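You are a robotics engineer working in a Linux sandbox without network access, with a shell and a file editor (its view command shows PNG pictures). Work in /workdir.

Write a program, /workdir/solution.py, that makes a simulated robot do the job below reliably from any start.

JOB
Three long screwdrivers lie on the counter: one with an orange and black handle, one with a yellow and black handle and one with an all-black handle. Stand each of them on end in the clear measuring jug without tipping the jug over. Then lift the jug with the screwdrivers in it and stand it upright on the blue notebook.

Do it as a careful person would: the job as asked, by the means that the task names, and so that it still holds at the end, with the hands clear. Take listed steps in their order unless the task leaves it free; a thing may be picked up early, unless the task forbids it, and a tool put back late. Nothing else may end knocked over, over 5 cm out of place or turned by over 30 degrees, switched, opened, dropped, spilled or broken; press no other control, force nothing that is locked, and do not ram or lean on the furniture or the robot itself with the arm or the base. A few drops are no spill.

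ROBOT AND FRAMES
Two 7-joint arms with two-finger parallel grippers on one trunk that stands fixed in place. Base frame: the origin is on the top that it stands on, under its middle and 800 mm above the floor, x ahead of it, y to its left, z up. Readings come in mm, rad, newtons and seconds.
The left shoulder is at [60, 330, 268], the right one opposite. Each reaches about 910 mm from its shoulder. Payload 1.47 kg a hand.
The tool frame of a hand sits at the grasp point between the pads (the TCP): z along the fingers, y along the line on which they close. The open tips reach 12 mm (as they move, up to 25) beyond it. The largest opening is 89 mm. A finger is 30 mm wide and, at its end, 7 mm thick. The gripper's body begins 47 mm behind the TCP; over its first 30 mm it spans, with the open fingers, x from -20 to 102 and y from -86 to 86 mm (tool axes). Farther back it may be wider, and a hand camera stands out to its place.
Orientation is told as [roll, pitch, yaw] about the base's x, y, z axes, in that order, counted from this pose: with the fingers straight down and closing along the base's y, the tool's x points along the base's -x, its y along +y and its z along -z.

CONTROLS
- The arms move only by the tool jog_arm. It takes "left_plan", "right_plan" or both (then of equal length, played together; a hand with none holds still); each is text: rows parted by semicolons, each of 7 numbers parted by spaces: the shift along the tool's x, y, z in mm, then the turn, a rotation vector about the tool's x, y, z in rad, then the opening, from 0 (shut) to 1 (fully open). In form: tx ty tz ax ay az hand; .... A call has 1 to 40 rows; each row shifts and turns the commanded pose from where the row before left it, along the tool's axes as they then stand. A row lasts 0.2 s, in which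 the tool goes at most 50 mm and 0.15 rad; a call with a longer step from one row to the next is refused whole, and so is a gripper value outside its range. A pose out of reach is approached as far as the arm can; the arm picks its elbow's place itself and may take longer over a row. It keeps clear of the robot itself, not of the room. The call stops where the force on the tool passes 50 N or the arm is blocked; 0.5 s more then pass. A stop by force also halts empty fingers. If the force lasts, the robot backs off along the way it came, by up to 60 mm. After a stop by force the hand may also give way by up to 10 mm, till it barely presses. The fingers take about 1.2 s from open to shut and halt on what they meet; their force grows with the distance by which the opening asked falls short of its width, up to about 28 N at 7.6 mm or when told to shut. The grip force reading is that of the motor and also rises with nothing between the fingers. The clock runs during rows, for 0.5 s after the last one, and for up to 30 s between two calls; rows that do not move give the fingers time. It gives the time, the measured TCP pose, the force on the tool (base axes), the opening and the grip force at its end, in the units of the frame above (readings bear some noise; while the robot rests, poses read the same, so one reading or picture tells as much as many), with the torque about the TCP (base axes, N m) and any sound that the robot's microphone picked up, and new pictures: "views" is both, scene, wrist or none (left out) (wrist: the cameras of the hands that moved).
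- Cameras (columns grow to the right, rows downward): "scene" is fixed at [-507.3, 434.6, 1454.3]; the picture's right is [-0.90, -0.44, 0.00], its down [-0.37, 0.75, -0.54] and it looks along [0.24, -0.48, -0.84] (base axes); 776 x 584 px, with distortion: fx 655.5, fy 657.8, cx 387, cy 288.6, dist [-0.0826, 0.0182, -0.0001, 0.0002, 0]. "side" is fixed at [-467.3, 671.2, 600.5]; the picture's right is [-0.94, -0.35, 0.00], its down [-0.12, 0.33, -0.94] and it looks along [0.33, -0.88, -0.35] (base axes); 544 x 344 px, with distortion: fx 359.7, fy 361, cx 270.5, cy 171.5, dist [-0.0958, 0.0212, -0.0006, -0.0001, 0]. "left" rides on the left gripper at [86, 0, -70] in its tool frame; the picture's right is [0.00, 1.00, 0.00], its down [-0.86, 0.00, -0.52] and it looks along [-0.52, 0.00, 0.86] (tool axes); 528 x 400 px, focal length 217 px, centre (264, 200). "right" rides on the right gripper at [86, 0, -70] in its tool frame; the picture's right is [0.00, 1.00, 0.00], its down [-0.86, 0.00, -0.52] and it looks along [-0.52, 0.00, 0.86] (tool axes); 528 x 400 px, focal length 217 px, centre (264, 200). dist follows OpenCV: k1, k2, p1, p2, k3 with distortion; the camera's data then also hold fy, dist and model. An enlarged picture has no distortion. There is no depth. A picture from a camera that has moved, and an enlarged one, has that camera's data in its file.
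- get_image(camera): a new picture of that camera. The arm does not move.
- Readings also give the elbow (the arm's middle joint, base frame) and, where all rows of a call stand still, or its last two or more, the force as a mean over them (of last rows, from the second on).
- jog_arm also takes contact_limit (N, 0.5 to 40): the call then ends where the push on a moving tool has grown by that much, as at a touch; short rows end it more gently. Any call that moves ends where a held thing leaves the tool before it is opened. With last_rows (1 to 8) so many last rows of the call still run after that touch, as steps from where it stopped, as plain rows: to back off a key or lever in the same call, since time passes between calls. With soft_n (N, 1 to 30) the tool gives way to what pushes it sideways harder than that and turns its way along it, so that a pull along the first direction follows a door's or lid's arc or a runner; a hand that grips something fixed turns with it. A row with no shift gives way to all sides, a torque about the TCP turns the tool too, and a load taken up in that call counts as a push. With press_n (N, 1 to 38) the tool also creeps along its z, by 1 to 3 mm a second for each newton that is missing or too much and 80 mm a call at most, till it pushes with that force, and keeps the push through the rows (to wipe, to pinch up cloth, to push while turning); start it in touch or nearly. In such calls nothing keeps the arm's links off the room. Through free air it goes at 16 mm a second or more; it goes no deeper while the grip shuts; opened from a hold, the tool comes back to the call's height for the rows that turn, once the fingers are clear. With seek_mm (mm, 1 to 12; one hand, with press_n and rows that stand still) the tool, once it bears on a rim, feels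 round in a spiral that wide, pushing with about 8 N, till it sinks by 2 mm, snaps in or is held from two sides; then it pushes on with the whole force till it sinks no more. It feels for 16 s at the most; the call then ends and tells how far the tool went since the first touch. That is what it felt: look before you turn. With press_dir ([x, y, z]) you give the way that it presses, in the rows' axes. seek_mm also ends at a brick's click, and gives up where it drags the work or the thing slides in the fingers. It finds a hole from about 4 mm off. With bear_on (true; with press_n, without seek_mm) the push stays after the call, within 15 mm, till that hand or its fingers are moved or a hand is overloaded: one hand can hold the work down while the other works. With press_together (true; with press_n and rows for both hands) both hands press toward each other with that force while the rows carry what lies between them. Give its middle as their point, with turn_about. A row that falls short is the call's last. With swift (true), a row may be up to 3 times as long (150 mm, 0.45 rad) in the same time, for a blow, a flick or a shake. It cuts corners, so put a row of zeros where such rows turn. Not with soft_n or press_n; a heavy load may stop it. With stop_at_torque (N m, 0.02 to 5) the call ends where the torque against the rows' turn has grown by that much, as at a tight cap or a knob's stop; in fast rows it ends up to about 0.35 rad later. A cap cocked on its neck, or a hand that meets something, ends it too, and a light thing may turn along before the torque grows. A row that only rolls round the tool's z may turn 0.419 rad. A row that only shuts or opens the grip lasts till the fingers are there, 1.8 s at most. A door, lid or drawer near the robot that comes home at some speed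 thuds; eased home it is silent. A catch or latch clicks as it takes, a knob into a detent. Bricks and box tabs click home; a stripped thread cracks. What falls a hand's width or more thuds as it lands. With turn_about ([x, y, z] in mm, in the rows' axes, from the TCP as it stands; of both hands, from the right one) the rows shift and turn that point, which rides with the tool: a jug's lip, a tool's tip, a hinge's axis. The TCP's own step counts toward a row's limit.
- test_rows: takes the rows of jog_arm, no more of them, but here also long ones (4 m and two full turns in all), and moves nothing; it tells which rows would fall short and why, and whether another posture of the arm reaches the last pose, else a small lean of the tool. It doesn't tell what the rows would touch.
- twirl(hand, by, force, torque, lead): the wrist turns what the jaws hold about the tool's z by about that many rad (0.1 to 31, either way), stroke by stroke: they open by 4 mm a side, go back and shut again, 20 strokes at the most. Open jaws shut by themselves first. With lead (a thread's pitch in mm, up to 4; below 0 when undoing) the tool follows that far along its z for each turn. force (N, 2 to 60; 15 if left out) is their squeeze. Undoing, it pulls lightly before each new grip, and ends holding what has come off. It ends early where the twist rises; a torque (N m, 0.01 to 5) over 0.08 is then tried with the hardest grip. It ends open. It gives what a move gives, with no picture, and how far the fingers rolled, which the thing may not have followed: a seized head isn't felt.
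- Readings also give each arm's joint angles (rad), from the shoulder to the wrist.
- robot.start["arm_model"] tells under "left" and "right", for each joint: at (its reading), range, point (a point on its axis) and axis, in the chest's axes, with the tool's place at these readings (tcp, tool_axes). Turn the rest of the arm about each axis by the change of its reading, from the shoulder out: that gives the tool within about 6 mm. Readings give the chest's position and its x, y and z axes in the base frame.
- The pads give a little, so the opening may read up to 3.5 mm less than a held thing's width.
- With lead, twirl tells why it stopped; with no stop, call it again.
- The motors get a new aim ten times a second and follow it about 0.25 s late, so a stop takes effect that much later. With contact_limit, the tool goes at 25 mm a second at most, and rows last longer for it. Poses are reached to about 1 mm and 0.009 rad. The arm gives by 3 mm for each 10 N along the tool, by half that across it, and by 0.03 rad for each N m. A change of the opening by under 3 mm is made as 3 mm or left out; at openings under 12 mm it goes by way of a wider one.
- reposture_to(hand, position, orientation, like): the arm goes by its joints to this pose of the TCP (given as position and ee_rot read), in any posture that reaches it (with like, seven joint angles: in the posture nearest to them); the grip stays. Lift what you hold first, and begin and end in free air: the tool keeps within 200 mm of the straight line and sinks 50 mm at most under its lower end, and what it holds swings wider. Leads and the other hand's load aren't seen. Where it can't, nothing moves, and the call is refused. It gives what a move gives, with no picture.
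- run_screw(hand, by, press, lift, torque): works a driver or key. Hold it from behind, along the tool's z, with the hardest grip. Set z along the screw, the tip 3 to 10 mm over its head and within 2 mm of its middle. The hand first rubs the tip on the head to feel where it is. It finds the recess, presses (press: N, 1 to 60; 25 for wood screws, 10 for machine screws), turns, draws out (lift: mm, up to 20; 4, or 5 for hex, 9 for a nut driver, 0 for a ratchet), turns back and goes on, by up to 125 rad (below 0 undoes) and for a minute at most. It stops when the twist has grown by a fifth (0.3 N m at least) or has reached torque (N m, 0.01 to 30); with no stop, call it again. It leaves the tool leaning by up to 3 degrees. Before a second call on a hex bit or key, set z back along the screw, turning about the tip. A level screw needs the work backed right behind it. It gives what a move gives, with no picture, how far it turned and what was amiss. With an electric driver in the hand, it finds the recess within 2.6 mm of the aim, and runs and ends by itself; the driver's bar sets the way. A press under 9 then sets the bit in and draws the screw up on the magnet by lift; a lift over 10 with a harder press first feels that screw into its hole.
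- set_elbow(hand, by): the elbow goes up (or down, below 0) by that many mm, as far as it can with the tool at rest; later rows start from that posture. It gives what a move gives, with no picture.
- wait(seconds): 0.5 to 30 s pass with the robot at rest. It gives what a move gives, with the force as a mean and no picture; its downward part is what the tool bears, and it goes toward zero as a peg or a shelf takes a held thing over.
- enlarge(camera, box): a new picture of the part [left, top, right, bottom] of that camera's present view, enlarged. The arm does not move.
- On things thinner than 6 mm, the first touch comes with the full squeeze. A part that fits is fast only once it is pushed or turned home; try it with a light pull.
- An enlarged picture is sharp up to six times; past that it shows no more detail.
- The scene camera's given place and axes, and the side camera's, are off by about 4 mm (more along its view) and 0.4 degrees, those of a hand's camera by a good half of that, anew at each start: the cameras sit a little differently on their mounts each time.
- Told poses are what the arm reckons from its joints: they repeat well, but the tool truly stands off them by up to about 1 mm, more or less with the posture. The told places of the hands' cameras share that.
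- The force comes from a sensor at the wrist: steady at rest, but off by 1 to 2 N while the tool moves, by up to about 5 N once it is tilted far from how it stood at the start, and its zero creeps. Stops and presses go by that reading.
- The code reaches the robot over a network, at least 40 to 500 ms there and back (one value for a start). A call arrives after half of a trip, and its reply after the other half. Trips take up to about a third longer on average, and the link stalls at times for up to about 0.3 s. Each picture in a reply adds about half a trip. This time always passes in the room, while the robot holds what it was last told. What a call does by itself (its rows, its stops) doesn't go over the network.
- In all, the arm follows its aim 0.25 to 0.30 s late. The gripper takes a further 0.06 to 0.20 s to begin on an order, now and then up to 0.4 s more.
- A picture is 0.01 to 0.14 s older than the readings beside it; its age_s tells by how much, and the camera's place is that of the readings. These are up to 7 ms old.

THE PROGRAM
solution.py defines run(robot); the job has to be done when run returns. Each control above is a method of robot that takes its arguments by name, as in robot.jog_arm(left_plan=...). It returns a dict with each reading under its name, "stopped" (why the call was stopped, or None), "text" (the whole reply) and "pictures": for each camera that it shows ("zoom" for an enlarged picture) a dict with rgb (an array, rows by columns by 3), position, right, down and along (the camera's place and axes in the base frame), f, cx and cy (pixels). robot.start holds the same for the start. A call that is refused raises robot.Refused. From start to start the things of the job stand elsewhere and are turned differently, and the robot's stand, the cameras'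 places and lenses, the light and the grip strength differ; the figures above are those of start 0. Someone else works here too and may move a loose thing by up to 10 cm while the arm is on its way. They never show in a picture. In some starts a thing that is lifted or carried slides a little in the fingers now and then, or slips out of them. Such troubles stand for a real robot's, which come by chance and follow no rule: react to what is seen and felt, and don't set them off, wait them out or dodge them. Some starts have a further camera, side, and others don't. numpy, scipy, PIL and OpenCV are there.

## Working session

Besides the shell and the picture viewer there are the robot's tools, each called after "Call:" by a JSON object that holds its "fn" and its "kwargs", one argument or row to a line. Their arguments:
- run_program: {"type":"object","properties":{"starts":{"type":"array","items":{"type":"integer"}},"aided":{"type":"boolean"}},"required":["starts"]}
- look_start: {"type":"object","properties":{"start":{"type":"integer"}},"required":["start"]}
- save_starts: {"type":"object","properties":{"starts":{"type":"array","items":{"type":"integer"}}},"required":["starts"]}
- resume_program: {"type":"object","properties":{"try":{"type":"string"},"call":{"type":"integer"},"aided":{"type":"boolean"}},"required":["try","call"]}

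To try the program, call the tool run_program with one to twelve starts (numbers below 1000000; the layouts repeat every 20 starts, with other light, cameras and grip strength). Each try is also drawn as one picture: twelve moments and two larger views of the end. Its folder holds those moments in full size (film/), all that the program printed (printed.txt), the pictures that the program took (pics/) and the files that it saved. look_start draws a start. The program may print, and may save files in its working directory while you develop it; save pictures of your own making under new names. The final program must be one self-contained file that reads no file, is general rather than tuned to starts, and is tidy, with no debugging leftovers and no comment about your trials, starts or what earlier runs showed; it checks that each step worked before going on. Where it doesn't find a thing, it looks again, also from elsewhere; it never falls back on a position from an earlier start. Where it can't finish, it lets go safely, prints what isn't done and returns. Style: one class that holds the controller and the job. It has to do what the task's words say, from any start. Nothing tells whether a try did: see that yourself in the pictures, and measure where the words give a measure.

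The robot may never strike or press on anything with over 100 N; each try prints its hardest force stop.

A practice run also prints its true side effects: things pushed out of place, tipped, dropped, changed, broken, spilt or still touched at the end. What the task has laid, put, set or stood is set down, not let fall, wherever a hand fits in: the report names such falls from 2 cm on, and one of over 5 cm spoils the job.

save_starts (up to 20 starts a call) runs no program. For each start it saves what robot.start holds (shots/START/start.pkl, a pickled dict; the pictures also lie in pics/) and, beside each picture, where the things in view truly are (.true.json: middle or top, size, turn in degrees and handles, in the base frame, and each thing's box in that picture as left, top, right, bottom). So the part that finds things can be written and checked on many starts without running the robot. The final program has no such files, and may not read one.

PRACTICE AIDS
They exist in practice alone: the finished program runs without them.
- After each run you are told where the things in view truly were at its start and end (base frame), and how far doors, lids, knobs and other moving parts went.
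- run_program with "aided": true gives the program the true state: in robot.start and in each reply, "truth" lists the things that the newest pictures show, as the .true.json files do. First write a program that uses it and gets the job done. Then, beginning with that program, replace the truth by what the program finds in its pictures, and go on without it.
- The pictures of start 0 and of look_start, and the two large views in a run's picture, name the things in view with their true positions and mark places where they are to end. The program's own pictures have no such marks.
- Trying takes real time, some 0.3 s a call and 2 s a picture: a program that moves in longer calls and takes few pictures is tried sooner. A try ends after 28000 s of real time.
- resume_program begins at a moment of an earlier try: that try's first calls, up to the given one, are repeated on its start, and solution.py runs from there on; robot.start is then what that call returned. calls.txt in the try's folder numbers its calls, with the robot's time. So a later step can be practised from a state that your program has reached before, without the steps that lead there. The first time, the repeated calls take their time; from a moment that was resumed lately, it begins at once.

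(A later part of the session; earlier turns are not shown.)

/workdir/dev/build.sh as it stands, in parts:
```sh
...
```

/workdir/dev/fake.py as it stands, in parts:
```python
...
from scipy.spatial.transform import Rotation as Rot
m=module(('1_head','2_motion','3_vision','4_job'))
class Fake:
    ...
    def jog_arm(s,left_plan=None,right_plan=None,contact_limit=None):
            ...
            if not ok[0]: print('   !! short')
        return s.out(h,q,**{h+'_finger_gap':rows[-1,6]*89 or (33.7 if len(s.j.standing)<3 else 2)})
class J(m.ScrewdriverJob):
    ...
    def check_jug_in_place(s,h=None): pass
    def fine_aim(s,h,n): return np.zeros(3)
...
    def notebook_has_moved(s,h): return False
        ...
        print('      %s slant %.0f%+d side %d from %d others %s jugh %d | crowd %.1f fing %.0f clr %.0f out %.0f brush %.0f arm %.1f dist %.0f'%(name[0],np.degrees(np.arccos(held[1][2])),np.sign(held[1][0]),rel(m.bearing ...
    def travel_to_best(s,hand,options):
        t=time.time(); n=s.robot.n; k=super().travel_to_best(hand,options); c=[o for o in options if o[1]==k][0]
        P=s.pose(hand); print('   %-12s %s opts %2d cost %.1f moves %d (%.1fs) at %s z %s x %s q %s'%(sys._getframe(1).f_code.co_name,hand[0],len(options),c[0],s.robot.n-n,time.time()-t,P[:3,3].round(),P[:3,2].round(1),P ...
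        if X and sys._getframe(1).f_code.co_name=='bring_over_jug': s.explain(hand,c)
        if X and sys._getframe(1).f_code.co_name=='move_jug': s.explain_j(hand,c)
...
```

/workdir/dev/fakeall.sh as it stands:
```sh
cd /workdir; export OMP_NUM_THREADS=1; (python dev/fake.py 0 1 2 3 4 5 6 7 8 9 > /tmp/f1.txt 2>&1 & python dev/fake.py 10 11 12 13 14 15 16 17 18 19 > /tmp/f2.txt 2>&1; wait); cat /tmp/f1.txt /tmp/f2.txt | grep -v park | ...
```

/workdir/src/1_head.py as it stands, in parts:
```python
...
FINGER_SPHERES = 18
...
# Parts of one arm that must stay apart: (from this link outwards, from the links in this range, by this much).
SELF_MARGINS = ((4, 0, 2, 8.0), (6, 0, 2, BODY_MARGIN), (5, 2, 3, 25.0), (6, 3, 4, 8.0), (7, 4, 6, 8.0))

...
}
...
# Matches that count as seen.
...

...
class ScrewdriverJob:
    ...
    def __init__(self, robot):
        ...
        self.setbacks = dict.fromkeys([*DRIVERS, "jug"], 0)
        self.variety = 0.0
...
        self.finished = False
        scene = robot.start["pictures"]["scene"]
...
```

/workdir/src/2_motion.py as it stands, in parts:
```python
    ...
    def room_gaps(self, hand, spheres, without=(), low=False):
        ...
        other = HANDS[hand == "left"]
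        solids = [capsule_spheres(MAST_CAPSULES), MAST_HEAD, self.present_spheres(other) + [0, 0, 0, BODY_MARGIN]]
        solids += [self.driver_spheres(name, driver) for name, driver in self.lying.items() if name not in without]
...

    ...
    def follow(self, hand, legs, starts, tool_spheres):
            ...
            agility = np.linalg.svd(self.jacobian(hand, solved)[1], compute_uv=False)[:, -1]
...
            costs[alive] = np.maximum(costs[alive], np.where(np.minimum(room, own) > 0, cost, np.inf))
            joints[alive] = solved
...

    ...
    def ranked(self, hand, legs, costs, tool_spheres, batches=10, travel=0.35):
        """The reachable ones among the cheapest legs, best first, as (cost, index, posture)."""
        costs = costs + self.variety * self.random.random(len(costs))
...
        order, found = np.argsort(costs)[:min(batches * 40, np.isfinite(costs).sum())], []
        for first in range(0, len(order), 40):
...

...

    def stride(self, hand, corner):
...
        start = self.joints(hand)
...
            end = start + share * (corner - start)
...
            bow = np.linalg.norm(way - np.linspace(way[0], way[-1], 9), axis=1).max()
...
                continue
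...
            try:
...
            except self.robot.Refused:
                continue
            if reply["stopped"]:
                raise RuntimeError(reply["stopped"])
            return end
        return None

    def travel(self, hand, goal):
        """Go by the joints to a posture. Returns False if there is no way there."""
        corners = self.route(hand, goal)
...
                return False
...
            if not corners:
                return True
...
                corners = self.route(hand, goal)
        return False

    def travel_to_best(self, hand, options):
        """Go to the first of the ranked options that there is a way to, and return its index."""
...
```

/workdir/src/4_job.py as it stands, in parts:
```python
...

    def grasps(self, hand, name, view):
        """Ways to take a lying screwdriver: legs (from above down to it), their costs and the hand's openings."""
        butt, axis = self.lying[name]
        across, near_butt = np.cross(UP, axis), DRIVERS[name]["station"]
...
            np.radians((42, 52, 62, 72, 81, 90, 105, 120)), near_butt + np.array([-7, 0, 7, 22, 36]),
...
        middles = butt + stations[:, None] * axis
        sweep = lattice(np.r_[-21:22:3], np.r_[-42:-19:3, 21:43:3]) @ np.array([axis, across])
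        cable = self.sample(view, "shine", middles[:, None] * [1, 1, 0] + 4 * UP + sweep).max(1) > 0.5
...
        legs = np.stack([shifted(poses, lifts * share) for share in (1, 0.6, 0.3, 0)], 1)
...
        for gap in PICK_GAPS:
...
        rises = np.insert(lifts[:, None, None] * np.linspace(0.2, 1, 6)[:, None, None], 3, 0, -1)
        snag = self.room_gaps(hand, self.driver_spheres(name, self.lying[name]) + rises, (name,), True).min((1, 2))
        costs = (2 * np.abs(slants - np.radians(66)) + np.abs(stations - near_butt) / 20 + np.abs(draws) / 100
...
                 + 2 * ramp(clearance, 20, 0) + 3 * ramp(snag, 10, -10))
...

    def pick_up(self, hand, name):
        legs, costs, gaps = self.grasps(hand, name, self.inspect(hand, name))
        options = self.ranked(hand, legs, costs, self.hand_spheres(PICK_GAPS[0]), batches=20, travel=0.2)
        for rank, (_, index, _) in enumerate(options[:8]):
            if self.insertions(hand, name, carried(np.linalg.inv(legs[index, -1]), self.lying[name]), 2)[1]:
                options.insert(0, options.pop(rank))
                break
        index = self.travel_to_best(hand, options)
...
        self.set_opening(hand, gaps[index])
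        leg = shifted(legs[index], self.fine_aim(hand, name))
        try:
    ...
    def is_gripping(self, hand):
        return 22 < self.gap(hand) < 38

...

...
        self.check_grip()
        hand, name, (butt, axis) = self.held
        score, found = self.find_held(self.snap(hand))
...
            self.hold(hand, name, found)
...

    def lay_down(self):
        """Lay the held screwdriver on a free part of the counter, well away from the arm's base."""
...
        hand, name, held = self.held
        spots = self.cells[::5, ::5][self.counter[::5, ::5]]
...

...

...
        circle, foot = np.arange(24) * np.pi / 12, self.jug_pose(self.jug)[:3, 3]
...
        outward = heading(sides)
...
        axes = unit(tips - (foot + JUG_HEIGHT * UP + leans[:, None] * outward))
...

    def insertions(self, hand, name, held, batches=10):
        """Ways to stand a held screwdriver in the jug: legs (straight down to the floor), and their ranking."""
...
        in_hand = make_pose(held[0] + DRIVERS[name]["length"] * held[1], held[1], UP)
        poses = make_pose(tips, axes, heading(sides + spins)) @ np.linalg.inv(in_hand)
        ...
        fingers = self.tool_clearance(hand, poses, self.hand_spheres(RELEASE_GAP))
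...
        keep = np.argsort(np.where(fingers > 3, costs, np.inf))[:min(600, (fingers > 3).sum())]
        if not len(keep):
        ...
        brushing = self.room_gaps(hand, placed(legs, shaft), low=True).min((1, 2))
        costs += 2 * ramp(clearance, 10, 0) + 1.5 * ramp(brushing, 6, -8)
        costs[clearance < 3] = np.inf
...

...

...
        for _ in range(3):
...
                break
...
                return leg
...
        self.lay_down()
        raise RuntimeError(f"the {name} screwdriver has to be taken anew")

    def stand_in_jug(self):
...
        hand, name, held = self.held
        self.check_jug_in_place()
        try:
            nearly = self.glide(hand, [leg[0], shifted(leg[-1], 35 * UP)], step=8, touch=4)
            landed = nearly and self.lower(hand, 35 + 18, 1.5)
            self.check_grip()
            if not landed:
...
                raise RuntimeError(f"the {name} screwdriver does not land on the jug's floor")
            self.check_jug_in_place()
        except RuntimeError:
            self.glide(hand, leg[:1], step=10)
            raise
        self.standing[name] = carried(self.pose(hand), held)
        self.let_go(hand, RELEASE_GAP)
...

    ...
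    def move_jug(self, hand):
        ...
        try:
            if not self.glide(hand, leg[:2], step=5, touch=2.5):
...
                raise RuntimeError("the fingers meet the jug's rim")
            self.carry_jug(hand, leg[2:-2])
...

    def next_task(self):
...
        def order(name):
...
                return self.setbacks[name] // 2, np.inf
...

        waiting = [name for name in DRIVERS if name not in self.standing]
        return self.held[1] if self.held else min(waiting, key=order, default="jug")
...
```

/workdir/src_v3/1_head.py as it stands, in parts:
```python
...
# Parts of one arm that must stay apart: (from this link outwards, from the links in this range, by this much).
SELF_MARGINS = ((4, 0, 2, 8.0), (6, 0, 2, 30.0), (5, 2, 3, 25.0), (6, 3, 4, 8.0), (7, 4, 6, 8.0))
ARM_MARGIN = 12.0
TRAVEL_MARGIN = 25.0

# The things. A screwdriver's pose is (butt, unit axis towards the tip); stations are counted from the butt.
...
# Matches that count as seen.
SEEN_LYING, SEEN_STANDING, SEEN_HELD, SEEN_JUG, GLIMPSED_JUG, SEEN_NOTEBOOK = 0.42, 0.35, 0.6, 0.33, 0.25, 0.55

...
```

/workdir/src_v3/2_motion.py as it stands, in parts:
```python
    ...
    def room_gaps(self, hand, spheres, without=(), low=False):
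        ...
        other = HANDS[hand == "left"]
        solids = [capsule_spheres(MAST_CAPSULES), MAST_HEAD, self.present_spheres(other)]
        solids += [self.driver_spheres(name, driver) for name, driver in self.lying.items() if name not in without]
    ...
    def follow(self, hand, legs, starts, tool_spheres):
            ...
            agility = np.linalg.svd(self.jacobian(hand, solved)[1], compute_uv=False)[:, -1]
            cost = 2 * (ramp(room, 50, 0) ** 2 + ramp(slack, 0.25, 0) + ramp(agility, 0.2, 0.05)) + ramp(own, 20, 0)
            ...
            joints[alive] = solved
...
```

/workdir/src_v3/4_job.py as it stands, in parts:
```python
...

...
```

```bash
cd /workdir && rm -rf src_v3 && cp -r src src_v3 && python - <<'EOF'
import re
def sub(path, old, new, count=1):
    s = open(path).read()
    assert s.count(old) >= 1, (path, old[:60])
    assert count != 1 or s.count(old) == 1, ('dup', old[:60])
    open(path, 'w').write(s.replace(old, new))
H, M, V, J = ('src/%s.py' % n for n in ('1_head', '2_motion', '3_vision', '4_job'))
sub(H, "(6, 0, 2, 30.0)", "(6, 0, 2, BODY_MARGIN)")
sub(H, "# Parts of one arm that must stay apart", "ARM_MARGIN, TRAVEL_MARGIN, BODY_MARGIN = 12.0, 25.0, 36.0\n# Parts of one arm that must stay apart")
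sub(H, "ARM_MARGIN = 12.0\nTRAVEL_MARGIN = 25.0\n", "")
sub(H, "        self.variety = 0.0\n", "        self.variety = 0.0\n        self.dead_ends, self.bumps = [], NO_SPHERES\n")
sub(M, "MAST_HEAD, self.present_spheres(other)]", "MAST_HEAD, self.present_spheres(other) + [0, 0, 0, BODY_MARGIN]]")
sub(M, """            cost = 2 * (ramp(room, 50, 0) ** 2 + ramp(slack, 0.25, 0) + ramp(agility, 0.2, 0.05)) + ramp(own, 20, 0)
""", """            cost = 2 * (ramp(room, 50, 0) ** 2 + ramp(own, 20, 0) + ramp(slack, 0.25, 0) + ramp(agility, 0.2, 0.05))
""")
sub(M, """        costs = costs + self.variety * self.random.random(len(costs))
""", """        costs = costs + self.variety * self.random.random(len(costs))
        for pose in self.dead_ends:
            costs += 3 * ramp(np.linalg.norm((legs - pose) * [120, 120, 120, 1], axis=(2, 3)).min(1), 70, 10)
""")
s = open(M).read()
a, b = s.index("    def stride(self"), s.index("    def travel_to_best")
s = s[:a] + '''    def stride(self, hand, corner):
        """Go towards a posture as far as the tool's way is nearly straight. Returns the posture aimed at, or None."""
        start = self.joints(hand)
        for share in (1.0, 0.5, 0.33, 0.2, 0.1):
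            end = start + share * (corner - start)
            poses = self.tool_pose(hand, np.linspace(start, end, 9))
            way = poses[:, :3, 3]
            bow = np.linalg.norm(way - np.linspace(way[0], way[-1], 9), axis=1).max()
            if bow > 100 or way[:, 2].min() < min(way[0, 2], way[-1, 2]) - 30 or np.abs(end - start).max() > 2.2:
                continue
            angles = Rotation.from_matrix(poses[-1, :3, :3] @ TOOL_AT_REST).as_euler("xyz")
            try:
                reply = self.call("reposture_to", hand=hand, position=way[-1].tolist(), orientation=angles.tolist(),
                                  like=end.tolist())
            except self.robot.Refused:
                continue
            if reply["stopped"]:
                raise RuntimeError(reply["stopped"])
            return end
        return None

    def travel(self, hand, goal):
        """Go by the joints to a posture. Returns False if there is no way there."""
        corners = self.route(hand, goal)
        for _ in range(25):
            aim = self.stride(hand, corners[0]) if corners else None
            if aim is None:
                return False
            corners = corners[np.allclose(aim, corners[0]):]
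            if not corners:
                return True
            if np.abs(self.joints(hand) - aim).max() > 0.25:
                corners = self.route(hand, goal)
        return False

''' + s[b:]
open(M, 'w').write(s)

s = open(J).read()
a, b = s.index("    def grasps(self"), s.index("    def fine_aim")
s = s[:a] + '''    def grasps(self, hand, name, view):
        """Ways to take a lying screwdriver: legs (from above down to it), their costs and the hand's openings."""
        butt, axis = self.lying[name]
        across, near_butt = np.cross(UP, axis), DRIVERS[name]["station"]
        slants, stations, flips, gaps, draws, rolls = lattice(
            np.radians((42, 52, 62, 72, 81, 90, 105, 120)), near_butt + np.array([-7, 0, 7, 22, 36]),
            (1, -1), PICK_GAPS, (0, 50, -50), (0, 0.2, -0.2)).T
        middles = butt + stations[:, None] * axis
        sweep = lattice(np.r_[-21:22:3], np.r_[-42:-19:3, 21:43:3]) @ np.array([axis, across])
        cable = self.sample(view, "shine", middles[:, None] * [1, 1, 0] + 4 * UP + sweep).max(1) > 0.5
        bites = LYING_HEIGHT - np.where(cable, 9.0, 4.0) - 24 * np.abs(rolls)
        upward = np.cos(rolls)[:, None] * UP + np.sin(rolls)[:, None] * across
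        pointing = np.cos(slants)[:, None] * axis - np.sin(slants)[:, None] * upward
        standoffs = (24 * np.sin(slants) + 15 * np.abs(np.cos(slants)) - bites) / np.sin(slants)
        poses = make_pose(middles - standoffs[:, None] * pointing, pointing, flips[:, None] * axis)
        lifts = HOVER * upward - draws[:, None] * axis
        legs = np.stack([shifted(poses, lifts * share) for share in (1, 0.6, 0.3, 0)], 1)
        clearance, base = np.zeros(len(legs)), self.arms[hand]["links"][0]
        for gap in PICK_GAPS:
            ways, spheres = legs[gaps == gap], self.hand_spheres(gap)
            clearance[gaps == gap] = np.minimum(self.tool_clearance(hand, ways, spheres, (name,), True).min(1),
                                                sphere_gaps(placed(ways, spheres), base).min((1, 2)) - BODY_MARGIN + 2)
        rises = np.insert(lifts[:, None, None] * np.linspace(0.2, 1, 6)[:, None, None], 3, 0, -1)
        snag = self.room_gaps(hand, self.driver_spheres(name, self.lying[name]) + rises, (name,), True).min((1, 2))
        costs = (2 * np.abs(slants - np.radians(66)) + np.abs(stations - near_butt) / 20 + np.abs(draws) / 100
                 + 0.9 * (flips < 0) + 2 * ramp(bites, 11.5, 0) + 2 * np.abs(rolls) + 0.7 * (gaps < PICK_GAPS[0])
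                 + 2 * ramp(clearance, 20, 0) + 3 * ramp(snag, 10, -10))
        return legs, np.where((clearance > 2) & (bites > 5), costs, np.inf), gaps

    def pick_up(self, hand, name):
        legs, costs, gaps = self.grasps(hand, name, self.inspect(hand, name))
        options = self.ranked(hand, legs, costs, self.hand_spheres(PICK_GAPS[0]), batches=20, travel=0.2)
        for rank, (_, index, _) in enumerate(options[:8]):
            if self.insertions(hand, name, carried(np.linalg.inv(legs[index, -1]), self.lying[name]), 2)[1]:
                options.insert(0, options.pop(rank))
                break
        index = self.travel_to_best(hand, options)
        butt, axis = carried(np.linalg.inv(legs[index, -1]), self.lying[name])
        self.set_opening(hand, gaps[index])
        leg = shifted(legs[index], self.fine_aim(hand, name))
        try:
            if not (self.glide(hand, leg[:2]) and self.glide(hand, leg[-1:], step=4, touch=5)):
                if not self.readings["stopped"] or np.linalg.norm(self.pose(hand)[:3, 3] - leg[-1, :3, 3]) > 7:
                    self.dead_ends.append(leg[-1])
                    raise RuntimeError(f"the hand does not get down to the {name} screwdriver")
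                self.glide(hand, [shifted(self.pose(hand), 1.5 * UP)])
            self.set_opening(hand, 0.0)
            if not -5.5 < self.gap(hand) - 2 * np.interp(-butt @ axis + 8, *HANDLE_PROFILE) < 6:
                self.set_opening(hand, gaps[index])
                self.dead_ends.append(leg[-1])
                raise RuntimeError(f"the {name} screwdriver is not well between the fingers")
            del self.lying[name]
            self.hold(hand, name, (butt, axis))
        finally:
            self.glide(hand, leg[:1], step=12)

''' + s[b:]
a, b = s.index("    def has_slid"), s.index("    def lay_down")
s = s[:a] + '''    def measure_held(self):
        """Look at the held screwdriver and note its pose. Returns how far its tip has slid, or None if unseen."""
        self.check_grip()
        hand, name, (butt, axis) = self.held
        score, found = self.find_held(self.snap(hand))
        if score > SEEN_HELD:
            self.hold(hand, name, found)
            return np.linalg.norm(found[0] - butt + DRIVERS[name]["length"] * (found[1] - axis))
        faces_camera = axis[0] > 0.1
        return None if faces_camera and score < GLIMPSED_HELD else 0.0

''' + s[b:]
s = s.replace('''well away from the arm's base."""
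        self.has_slid()
''', '''well away from the arm's base."""
        self.measure_held()
''')
a, b = s.index("    def insertions(self"), s.index("        in_hand = make_pose(held[0] + DRIVERS")
s = s[:a] + '''    def stances(self, hand, name):
        """The best few poses on the jug's floor for each side of the rim: sides, tips, axes and costs."""
        circle, foot = np.arange(24) * np.pi / 12, self.jug_pose(self.jug)[:3, 3]
        sides, offsets, skews, leans = lattice(circle, (-8, 1, 10, 20), (0, -14, 14), (23, 33)).T
        outward = heading(sides)
        tips = foot + JUG_FLOOR * UP + offsets[:, None] * outward + skews[:, None] * np.cross(UP, outward)
        axes = unit(tips - (foot + JUG_HEIGHT * UP + leans[:, None] * outward))
        way_down = np.insert(tips[:, None] + np.r_[30:240:6][:, None] * UP, 3, DRIVERS[name]["end"], -1)
        costs = (np.interp(sides, circle, self.crowding(hand, circle)) + np.abs(offsets - 10) / 25
                 + np.abs(skews) / 30 + (33 - leans) / 20 + np.where(leans - offsets < 12, np.inf, 0)
                 + 2.5 * ramp(self.room_gaps(hand, way_down, low=True).min(1), 16, -4)
                 + 3 * ramp(sphere_gaps(way_down, self.bumps).min(1), 16, 0))
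        best = np.argsort(costs.reshape(len(circle), -1))[:, :5] + np.arange(0, len(costs), len(costs) // 24)[:, None]
        return [values[best.ravel()] for values in (sides, tips, axes, costs)]

    def insertions(self, hand, name, held, batches=10):
        """Ways to stand a held screwdriver in the jug: legs (straight down to the floor), and their ranking."""
        foot, turns = self.jug_pose(self.jug)[:3, 3], np.arange(24) * np.pi / 12
        sides, tips, axes, costs = (np.repeat(values, len(turns), 0) for values in self.stances(hand, name))
        spins = np.resize(turns, len(sides))
''' + s[b:]
s = s.replace('''        costs = (np.interp(sides, circle, self.crowding(hand, circle)) + 0.4 * np.abs(np.sin(spins))
                 + (10 - offsets) / 25 + (32 - leans) / 20 + 1.5 * ramp(reaching, 0.7, 2.5) + 3 * ramp(fingers, 14, 0))
''', '''        costs += 0.4 * np.abs(np.sin(spins)) + 1.5 * ramp(reaching, 0.7, 2.5) + 3 * ramp(fingers, 14, 0)
''')
s = s.replace("2 * ramp(brushing, 6, -8)", "1.5 * ramp(brushing, 6, -8)")
a, b = s.index("    def stand_in_jug"), s.index("        self.standing[name] = carried(self.pose(hand), held)")
s = s[:a] + '''    def bring_over_jug(self):
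        """Carry the held screwdriver over the jug, aiming anew if it slides. Returns the leg down to the floor."""
        slide = self.measure_held()
        for _ in range(3):
            legs, options = self.insertions(*self.held)
            if slide is None or not options:
                break
            leg = legs[self.travel_to_best(self.held[0], options)]
            slide = self.measure_held()
            if slide is not None and slide < 9:
                return leg
        name = self.held[1]
        self.lay_down()
        raise RuntimeError(f"the {name} screwdriver has to be taken anew")

    def stand_in_jug(self):
        leg = self.bring_over_jug()
        hand, name, held = self.held
        self.check_jug_in_place()
        try:
            nearly = self.glide(hand, [leg[0], shifted(leg[-1], 35 * UP)], step=8, touch=4)
            landed = nearly and self.lower(hand, 35 + 18, 1.5)
            self.check_grip()
            if not landed:
                self.bumps = np.vstack([self.bumps, placed(self.pose(hand), self.load[hand][-1:])])
                raise RuntimeError(f"the {name} screwdriver does not land on the jug's floor")
            self.check_jug_in_place()
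        except RuntimeError:
            self.glide(hand, leg[:1], step=10)
            raise
''' + s[b:]
s = s.replace('''            if not self.glide(hand, leg[:2], step=5, touch=2.5):
''', '''            if not self.glide(hand, leg[:2], step=5, touch=2.5):
                self.dead_ends.append(leg[1])
''')
a, b = s.index("    def next_task"), s.index("        waiting = [name")
s = s[:a] + '''    def next_task(self):
        """The next screwdriver (first those that gave least trouble, then the most hemmed in), or the jug."""
        def order(name):
            if name not in self.lying or self.jug is None:
                return self.setbacks[name] // 2, np.inf
            room = [np.linalg.norm((self.place_of(name) - arm["shoulder"])[:2]) - 40 for arm in self.arms.values()]
            return self.setbacks[name] // 2, min(*room, np.linalg.norm(self.place_of(name)[:2] - self.jug[:2]))

''' + s[b:]
open(J, 'w').write(s)
sub(H, "SEEN_LYING, SEEN_STANDING, SEEN_HELD, SEEN_JUG, GLIMPSED_JUG, SEEN_NOTEBOOK = 0.42, 0.35, 0.6, 0.33, 0.25, 0.55",
 "SEEN_LYING, SEEN_STANDING, SEEN_NOTEBOOK = 0.42, 0.35, 0.55\nSEEN_HELD, GLIMPSED_HELD, SEEN_JUG, GLIMPSED_JUG = 0.6, 0.36, 0.33, 0.25")
sub('dev/fake.py', "def has_slid(s): return False", "def measure_held(s): return 0.0")
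s = open('dev/fake.py').read().replace("=='stand_in_jug'", "=='bring_over_jug'"); open('dev/fake.py', 'w').write(s)
s = open('dev/fakeall.sh').read().replace("s/stand_in_jug/S/", "s/bring_over_jug/S/"); open('dev/fakeall.sh', 'w').write(s)
EOF
grep -h "held " runs/010_*/log.txt | awk '{print $3,$5,$7,$10}' | tr '\n' '|'; echo; time bash dev/fakeall.sh
```

```text
1.01 +1 72 11|1.11 +1 72 9|0.75 +1 90 8|0.80 +1 90 15|0.82 +1 62 2|0.88 +1 62 3|0.69 +1 72 12|0.92 +1 72 14|0.98 +1 62 9|1.04 +1 62 5|0.84 +1 72 6|0.80 +1 72 13|0.76 +1 72 11|0.97 +1 90 14|0.94 +1 90 1|1.01 +1 90 12|1.00 +1 90 9|0.12 +1 42 165|0.34 +1 42 96|0.49 +1 105 45|0.53 +1 105 47|0.86 +1 90 27|0.77 +1 90 21|0.79 +1 90 27|0.85 +1 90 21|0.80 +1 90 19|0.82 +1 90 22|0.81 +1 90 20|0.61 +1 62 1|0.99 +1 62 3|0.64 +1 105 14|0.63 +1 105 15|0.83 +1 62 2|0.92 +1 62 2|0.29 -1 72 72|0.31 -1 72 81|

start 0| P r 40 0.7 m3| S r 40 1.9 m3| P r 40 0.6 m3| S r 38 1.6 m2| P r 40 1.4 m3| S r 37 3.6 m2| J r 38 4.6 m1|Done.| time 9 moves 33 len 46|
start 1| P r 13 2.7 m1| S r 33 3.2 m3| P r 40 0.5 m1| S r 36 2.0 m2| P r 24 0.9 m2| S r 40 3.0 m2| J r 24 1.8 m3|Done.| time 8 moves 26 len 36|
start 2| P l 31 3.9 m5| S l 38 2.5 m3| P l 40 1.1 m1| S l 40 0.9 m2| P l 40 1.0 m3| S l 37 2.1 m4| J l 38 0.2 m2|Done.| time 10 moves 33 len 49|
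start 3| P l 32 4.9 m1| S l 40 1.1 m3| P l 20 3.7 m2| S l 31 2.7 m2| P l 40 1.6 m1| S l 35 5.5 m1| J l 25 1.6 m2|Done.| time 9 moves 28 len 40|
start 4| P l 40 0.7 m3| S l 40 1.1 m2| P l 9 2.8 m1| S l 32 1.8 m2| P l 40 2.1 m2| S l 33 4.2 m2| J l 37 0.3 m1|Done.| time 9 moves 28 len 38|
start 5| P r 40 0.7 m2| S r 40 1.2 m2| P r 40 0.3 m1| S r 40 1.2 m3| P r 40 1.7 m2| S r 40 2.0 m2| J r 26 1.4 m2|Done.| time 9 moves 27 len 39|
start 6| P l 40 1.6 m2| S l 37 3.6 m3| P l 40 0.6 m3| S l 39 1.9 m4| P r 25 2.2 m2| S r 29 4.1 m3| J l 39 0.7 m2|Done.| time 11 moves 50 len 63|
start 7| P l 15 8.8 m2|Setback: the yellow screwdriver is not well between the fingers.| P l 17 10.4 m3|Setback: the yellow screwdriver is not well between the fingers.| P l 28 0.9 m2| S l 40 1.3 m2| P l 40 0.5 m1| S l 40 1.4 m1| P r 10 12.5 m1|Setback: the yellow screwdriver is not well between the fingers.| P r 10 14.2 m1|Setback: the yellow screwdriver is not well between the fingers.| P l 16 12.0 m4|Setback: the yellow screwdriver is not well between the fingers.| P l 22 11.8 m1|Setback: the yellow screwdriver is not well between the fingers.| P r 23 13.8 m2|Setback: the yellow screwdriver is not well between the fingers.| P r 23 15.3 m2|Setback: the yellow screwdriver is not well between the fingers.| P l 18 16.5 m2|Setback: the yellow screwdriver is not well between the fingers.|Not done: the yellow screwdriver does not stand in the jug.|Not done: the filled jug has not been seen standing on the notebook.| time 15 moves 65 len 92|
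start 8| P l 40 1.1 m2| S l 40 1.1 m2| P l 15 2.2 m1| S l 34 1.2 m2| P l 40 1.5 m3| S l 35 1.5 m2| J l 37 1.6 m2|Done.| time 9 moves 27 len 36|
start 9| P l 38 1.3 m1| S l 40 1.2 m2| P l 39 1.4 m2| S l 36 0.9 m2| P l 40 1.0 m1| S l 39 2.1 m3| J l 23 2.2 m1|Done.| time 10 moves 27 len 36|
start 10| P l 31 3.0 m1| S l 39 1.5 m2| P l 40 0.8 m2| S l 40 1.1 m2| P l 27 1.6 m1| S l 31 1.7 m3| J l 34 0.3 m2|Done.| time 9 moves 28 len 34|
start 11| P l 35 1.0 m1| S l 40 1.3 m2| P l 36 1.1 m3| S l 37 1.9 m5| P l 39 1.1 m2| S l 36 1.1 m2| J l 40 0.4 m3|Done.| time 10 moves 33 len 45|
start 12| P l 37 1.2 m1| S l 40 1.7 m2| P l 33 0.9 m2| S l 40 1.4 m2| P l 40 1.4 m3| S l 35 2.7 m3| J l 39 1.4 m1|Done.| time 9 moves 26 len 32|
start 13| P l 14 2.2 m3| S l 39 2.1 m4| P l 40 0.5 m3| S l 40 1.2 m1| P l 31 2.8 m2| S l 40 2.9 m4| J l 40 0.3 m1|Done.| time 10 moves 31 len 40|
start 14| P l 37 0.6 m3| S l 40 1.3 m3| P l 40 0.5 m1| S l 39 1.4 m2| P l 40 0.8 m1| S l 39 1.3 m3| J l 37 0.5 m2|Done.| time 10 moves 27 len 34|
start 15| P l 39 0.8 m3| S l 40 1.1 m2| P l 40 0.4 m1| S l 39 1.5 m3| P l 38 0.7 m1| S l 33 1.8 m1| J l 38 0.5 m2|Done.| time 9 moves 26 len 34|
start 16| P r 17 3.1 m2| S r 12 6.7 m3| P l 13 1.8 m3| S l 33 3.1 m2| P l 38 1.3 m2| S l 39 1.5 m2| J l 35 0.5 m2|Done.| time 18 moves 45 len 61|
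start 17| P l 11 2.5 m2| S l 36 3.4 m2| P l 29 1.9 m2| S l 40 1.8 m2| P l 25 0.8 m3| S l 40 2.7 m2| J l 38 0.7 m2|Done.| time 8 moves 31 len 44|
start 18| P l 40 1.4 m1| S l 40 1.3 m2| P l 40 0.4 m1| S l 39 1.4 m1| P r 39 1.0 m1| S r 19 5.0 m3| J l 20 2.1 m1|Done.| time 14 moves 38 len 45|
start 19| P l 39 1.0 m3| S l 40 1.6 m2| P l 40 0.5 m1| S l 40 0.9 m3| P l 40 0.5 m2| S l 40 1.7 m2| J l 40 0.5 m2|Done.| time 10 moves 27 len 35|
real	1m48.687s
user	3m21.042s
sys	0m6.705s
```

```bash
cd /workdir && cat > /tmp/g.py <<'EOF'
import sys,glob,pickle; sys.path.insert(0,'/workdir/dev')
from vt import *
out=[]
for d in sorted(glob.glob('/workdir/runs/0[01][06]*')):
    last=None
    for f in sorted(glob.glob(d+'/v*.pkl')):
        v=pickle.load(open(f,'rb')); h=v.get('held')
        if h and last is None:
            b,a=h[2]; st=-b@a; off=b+st*a; s=st+np.linalg.norm(off)*a[2]/max(abs(a[0]),.1)
            out.append((round(s),round(np.degrees(np.arccos(a[2]))),v['readings'][h[0]+'_finger_gap']))
        last=h
print(sorted(out))
EOF
python /tmp/g.py
```

```text
[(25, 81, 33.6), (32, 62, 30.1), (32, 62, 33.6), (32, 72, 30.1), (32, 72, 31.8), (32, 72, 33.1), (32, 72, 33.2), (32, 81, 33.7), (32, 90, 33.5), (32, 90, 33.7), (33, 42, 24.8), (36, 62, 32.5), (36, 62, 33.7), (36, 72, 33.6), (36, 72, 33.6), (36, 72, 33.7), (36, 72, 33.7), (36, 81, 33.6), (36, 90, 34.0), (36, 105, 34.0), (39, 72, 33.7), (39, 90, 34.0), (40, 62, 33.6), (40, 62, 33.7), (40, 72, 33.2), (40, 72, 33.5), (40, 72, 33.6), (40, 72, 33.7), (40, 72, 34.1), (40, 90, 30.0), (40, 90, 33.6), (43, 62, 33.9), (43, 90, 33.5), (72, 105, 31.2), (76, 105, 28.5)]
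```

```bash
cd /workdir && cat > dev/ed.py <<'EOF'
H, M, V, J = ('/workdir/src/%s.py' % n for n in ('1_head', '2_motion', '3_vision', '4_job'))
def sub(path, old, new):
    s = open(path).read()
    assert s.count(old) == 1, (s.count(old), path, old[:70])
    open(path, 'w').write(s.replace(old, new))
def block(path, start, end, new):
    s = open(path).read(); a = s.index(start); b = s.index(end, a + 1)
    open(path, 'w').write(s[:a] + new + s[b:])
EOF
python - <<'EOF'
import sys; sys.path.insert(0,'dev')
from ed import *
sub(J, "near_butt + np.array([-7, 0, 7, 22, 36]),", "(*near_butt + np.array([-7, 0, 7, 22]), 74, 93),")
sub(J, "legs (from above down to it), their costs and the hand's openings.", "legs (down to it), their costs, the openings and its widths there.")
sub(J, "costs, np.inf), gaps\n", "costs, np.inf), gaps, widths\n")
sub(J, "        return legs, np.where((clearance > 2) & (bites > 5)", "        widths = 2 * np.interp(stations - 8, *HANDLE_PROFILE)\n        return legs, np.where((clearance > 2) & (bites > 5)")
sub(J, "legs, costs, gaps = self.grasps(", "legs, costs, gaps, widths = self.grasps(")
sub(J, "if not -5.5 < self.gap(hand) - 2 * np.interp(-butt @ axis + 8, *HANDLE_PROFILE) < 6:", "if not -5 < self.gap(hand) - widths[index] < 7:")
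sub(J, "butt, axis = carried(np.linalg.inv(legs[index, -1]), self.lying[name])", "driver = carried(np.linalg.inv(legs[index, -1]), self.lying[name])")
sub(J, "self.hold(hand, name, (butt, axis))", "self.hold(hand, name, driver)")
sub(J, "return 22 < self.gap(hand) < 38", "return 20 < self.gap(hand) < 39")
s=open('dev/fake.py').read().replace("(33.7 if len","(31 if len"); open('dev/fake.py','w').write(s)
EOF
OMP_NUM_THREADS=1 python dev/fake.py -x 7 3 16 | cut -c1-190
```

```text
start 7
   park         r opts 40 cost 0.7 moves 2 (0.0s) at [ 272. -542.  398.] z [ 0. -0. -1.] x [0.7 0.7 0. ] q [ 0.1 -0.7 -0.5  2.  -0.3  1.7 -1.2]
   pick_up      l opts 25 cost 6.5 moves 1 (0.0s) at [159. 228. 117.] z [-0.5  0.1 -0.9] x [ 0.9 -0.2 -0.5] q [ 1.5 -1.1 -1.1  2.9 -0.5  1.5  1. ]
   lay_down     l opts 31 cost 1.2 moves 2 (0.0s) at [316. 322. 117.] z [-0.2  0.4 -0.9] x [ 0.4 -0.8 -0.5] q [ 1.6 -0.7 -1.2  2.6 -0.8  1.6 -0. ]
Setback: the yellow screwdriver has to be taken anew.
   pick_up      l opts 28 cost 0.3 moves 1 (0.0s) at [ 56. 578. 116.] z [ 0.1 -0.3 -1. ] x [ 0.4 -0.9  0.3] q [-0.5 -0.8 -1.2  2.7 -0.6  1.3 -2.2]
   bring_over_jug l opts 40 cost 1.3 moves 3 (0.1s) at [527. 348. 367.] z [ 0.8  0.4 -0.4] x [-0.3 -0.3 -0.9] q [ 0.2 -0.6 -0.1  2.5 -1.4  0.6 -1.4]
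      b slant 72+1 side -119 from 29 others [] jugh 91 | crowd 0.7 fing 15 clr 10 out 16 brush 22 arm 0.0 dist 460
   pick_up      l opts 40 cost 1.3 moves 2 (0.0s) at [279. 387. 117.] z [ 0.2 -0.4 -0.9] x [ 0.4 -0.8  0.5] q [-1.8 -0.   0.9  2.6 -2.5 -0.9  0.6]
   bring_over_jug l opts 40 cost 1.3 moves 2 (0.1s) at [484. 281. 436.] z [ 0.9  0.3 -0.4] x [-0.4  0.  -0.9] q [-0.9 -0.9  0.7  2.2 -2.6 -0.5 -0.1]
      y slant 62+1 side 61 from 19 others [-119] jugh 91 | crowd 0.3 fing 17 clr 9 out 19 brush 10 arm 0.0 dist 460
   pick_up      l opts 40 cost 0.5 moves 1 (0.0s) at [335.  65. 126.] z [-0.3 -0.  -1. ] x [-0.9 -0.2  0.3] q [ 0.4  0.   0.3  2.3  0.2  1.  -2.5]
   bring_over_jug l opts 40 cost 1.7 moves 3 (0.1s) at [475. 346. 431.] z [ 0.8 -0.5 -0.3] x [-0.3  0.2 -0.9] q [ 0.  -0.8 -0.3  2.6  1.1  0.6  1.7]
      o slant 65+1 side -29 from -29 others [-119, 61] jugh 91 | crowd 0.3 fing 14 clr 8 out 16 brush 12 arm 0.0 dist 460
   move_jug     l opts 32 cost 0.8 moves 2 (0.0s) at [568. 280. 205.] z [-0.1  0.  -1. ] x [ 0.6  0.8 -0. ] q [ 0.2  0.2 -0.1  1.9 -0.   1.1  1. ]
      slant J base 0.6 pinch 0.1 (best 0.1) nb dist 610 z [ 0.   0.1 -1. ] 514/0.38/108 515/0.39/87 530/0.39/60 552/0.37/72 587/0.35/87 581/0.34/87 [[-0.2  0.4 -0.2  1.6 -0.   1.1 -0.5]]
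Done.
   time 11 moves 34 len 46
start 3
   park         r opts 40 cost 0.7 moves 2 (0.1s) at [-217. -215.  398.] z [-0.  0. -1.] x [-0.9  0.4  0. ] q [ 1.7 -0.8  0.6  2.   0.4  1.8 -0.5]
   pick_up      l opts 32 cost 4.9 moves 1 (0.0s) at [160. 455. 118.] z [-0.7  0.3 -0.7] x [-0.5  0.5  0.7] q [-0.9 -0.4  0.7  2.8 -0.3  1.3  2.3]
   bring_over_jug l opts 40 cost 1.1 moves 3 (0.6s) at [537. 438. 392.] z [ 0.4  0.4 -0.8] x [-0.6 -0.6 -0.5] q [-0.8 -0.4  0.6  2.1 -0.1  0.9 -2.5]
      b slant 42+1 side -146 from 34 others [] jugh 79 | crowd 0.7 fing 54 clr 11 out 56 brush 22 arm 0.0 dist 469
   pick_up      l opts 20 cost 3.7 moves 2 (0.0s) at [229. 314. 116.] z [-0.3  0.  -1. ] x [ 1.  -0.1 -0.3] q [ 1.  -1.2 -1.   2.9 -0.7  1.5  0.7]
   bring_over_jug l opts 29 cost 3.0 moves 2 (0.0s) at [484. 456. 425.] z [ 0.7 -0.7  0.3] x [ 0.2 -0.2 -0.9] q [ 0.1 -0.1 -1.   2.4  1.7  1.8  0.9]
      y slant 105+1 side -56 from -56 others [-146] jugh 79 | crowd 0.4 fing 11 clr 9 out 13 brush 12 arm 0.7 dist 469
   pick_up      l opts 40 cost 1.8 moves 2 (0.0s) at [383. 220. 112.] z [ 0.  0. -1.] x [-1. -0. -0.] q [ 1.7 -0.9 -1.3  2.6 -1.   1.1 -2.1]
   bring_over_jug l opts 32 cost 4.2 moves 1 (0.0s) at [486. 386. 417.] z [0.7 0.7 0.1] x [ 0.1  0.1 -1. ] q [ 1.  -0.7 -0.5  2.7 -2.   1.6 -1.1]
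      o slant 90+1 side 34 from 34 others [-146, -56] jugh 79 | crowd 0.3 fing 5 clr 4 out 7 brush 20 arm 0.0 dist 469
   move_jug     l opts 24 cost 1.4 moves 2 (0.1s) at [568. 380. 205.] z [-0.1  0.  -1. ] x [0.6 0.8 0. ] q [ 2.1 -0.4 -2.1  1.9 -0.4  1.2  1.1]
      slant J base 1.0 pinch 0.2 (best 0.2) nb dist 680 z [ 0.   0.1 -1. ] 514/0.27/98 516/0.29/80 539/0.30/54 574/0.32/80 632/0.30/104 627/0.27/104 [[ 1.8 -0.8 -2.   1.4 -0.7  1.3 -0.9]]
Done.
   time 9 moves 29 len 43
start 16
   park         l opts 17 cost 1.5 moves 9 (5.1s) at [-240.  330.  398.] z [-0. -0. -1.] x [-1.  0.  0.] q [ 0.9  0.7  2.6  2.  -0.3  1.7  0.4]
   pick_up      r opts 11 cost 3.1 moves 2 (0.0s) at [ 224. -245.  117.] z [-0.2 -0.1 -1. ] x [ 0.9  0.3 -0.3] q [ 1.1 -0.8 -0.7  2.9 -0.5  1.3  0.6]
   bring_over_jug r opts 11 cost 6.2 moves 3 (0.1s) at [479.   6. 340.] z [0.5 0.8 0.3] x [ 0.1  0.3 -1. ] q [ 0.7 -0.1 -0.3  2.6  2.6  1.3  0.4]
      o slant 105+1 side 92 from 16 others [] jugh -50 | crowd 1.5 fing 5 clr 4 out 6 brush 22 arm 0.2 dist 549
   park         r opts 40 cost 1.0 moves 2 (0.0s) at [  60. -630.  398.] z [ 0. -0. -1.] x [ 1. -0.  0.] q [-0.3 -0.9 -0.7  2.  -0.5  1.8 -0.9]
   pick_up      l opts 32 cost 1.6 moves 2 (0.0s) at [ 162. -112.  116.] z [-0.3 -0.  -1. ] x [ 1.   0.1 -0.3] q [ 0.2  0.3  1.1  2.2 -0.   0.8  1.4]
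   bring_over_jug l opts 35 cost 3.0 moves 3 (0.1s) at [483.  85. 405.] z [ 0.3 -0.9  0.3] x [ 0.  -0.3 -1. ] q [ 0.1 -0.2 -0.   2.5  2.   1.5  0.8]
      y slant 105+1 side -100 from -38 others [170] jugh 28 | crowd 0.1 fing 9 clr 9 out 11 brush 21 arm 0.4 dist 493
   pick_up      l opts 40 cost 1.1 moves 3 (0.1s) at [296. 237. 117.] z [ 0.4  0.4 -0.8] x [0.6 0.5 0.6] q [ 0.8  0.1  0.4  2.7  2.3 -0.9 -0.5]
   bring_over_jug l opts 36 cost 0.8 moves 1 (0.0s) at [416.  19. 440.] z [ 0.8 -0.1 -0.5] x [-0.5  0.3 -0.8] q [ 1.  -0.1  0.1  1.8  2.2 -1.   1.2]
      b slant 52+1 side 80 from 26 others [170, -100] jugh 28 | crowd 0.1 fing 30 clr 11 out 32 brush 12 arm 0.0 dist 493
   move_jug     l opts 35 cost 0.4 moves 2 (0.1s) at [431.  98. 205.] z [ 0.  -0.1 -1. ] x [0.9 0.5 0. ] q [ 0.5 -0.1  0.   2.3  0.   0.9  1. ]
      slant J base 0.2 pinch 0.2 (best 0.2) nb dist 564 z [ 0.  -0.1 -1. ] 442/0.45/48 452/0.45/56 467/0.44/49 497/0.42/47 539/0.39/44 533/0.38/41 [[ 0.2  0.2 -0.2  1.9  0.1  1.1  0.5]]
Done.
   time 14 moves 46 len 59
```

```bash
cd /workdir && bash dev/build.sh dev
```

```text
1528 solution.py
```

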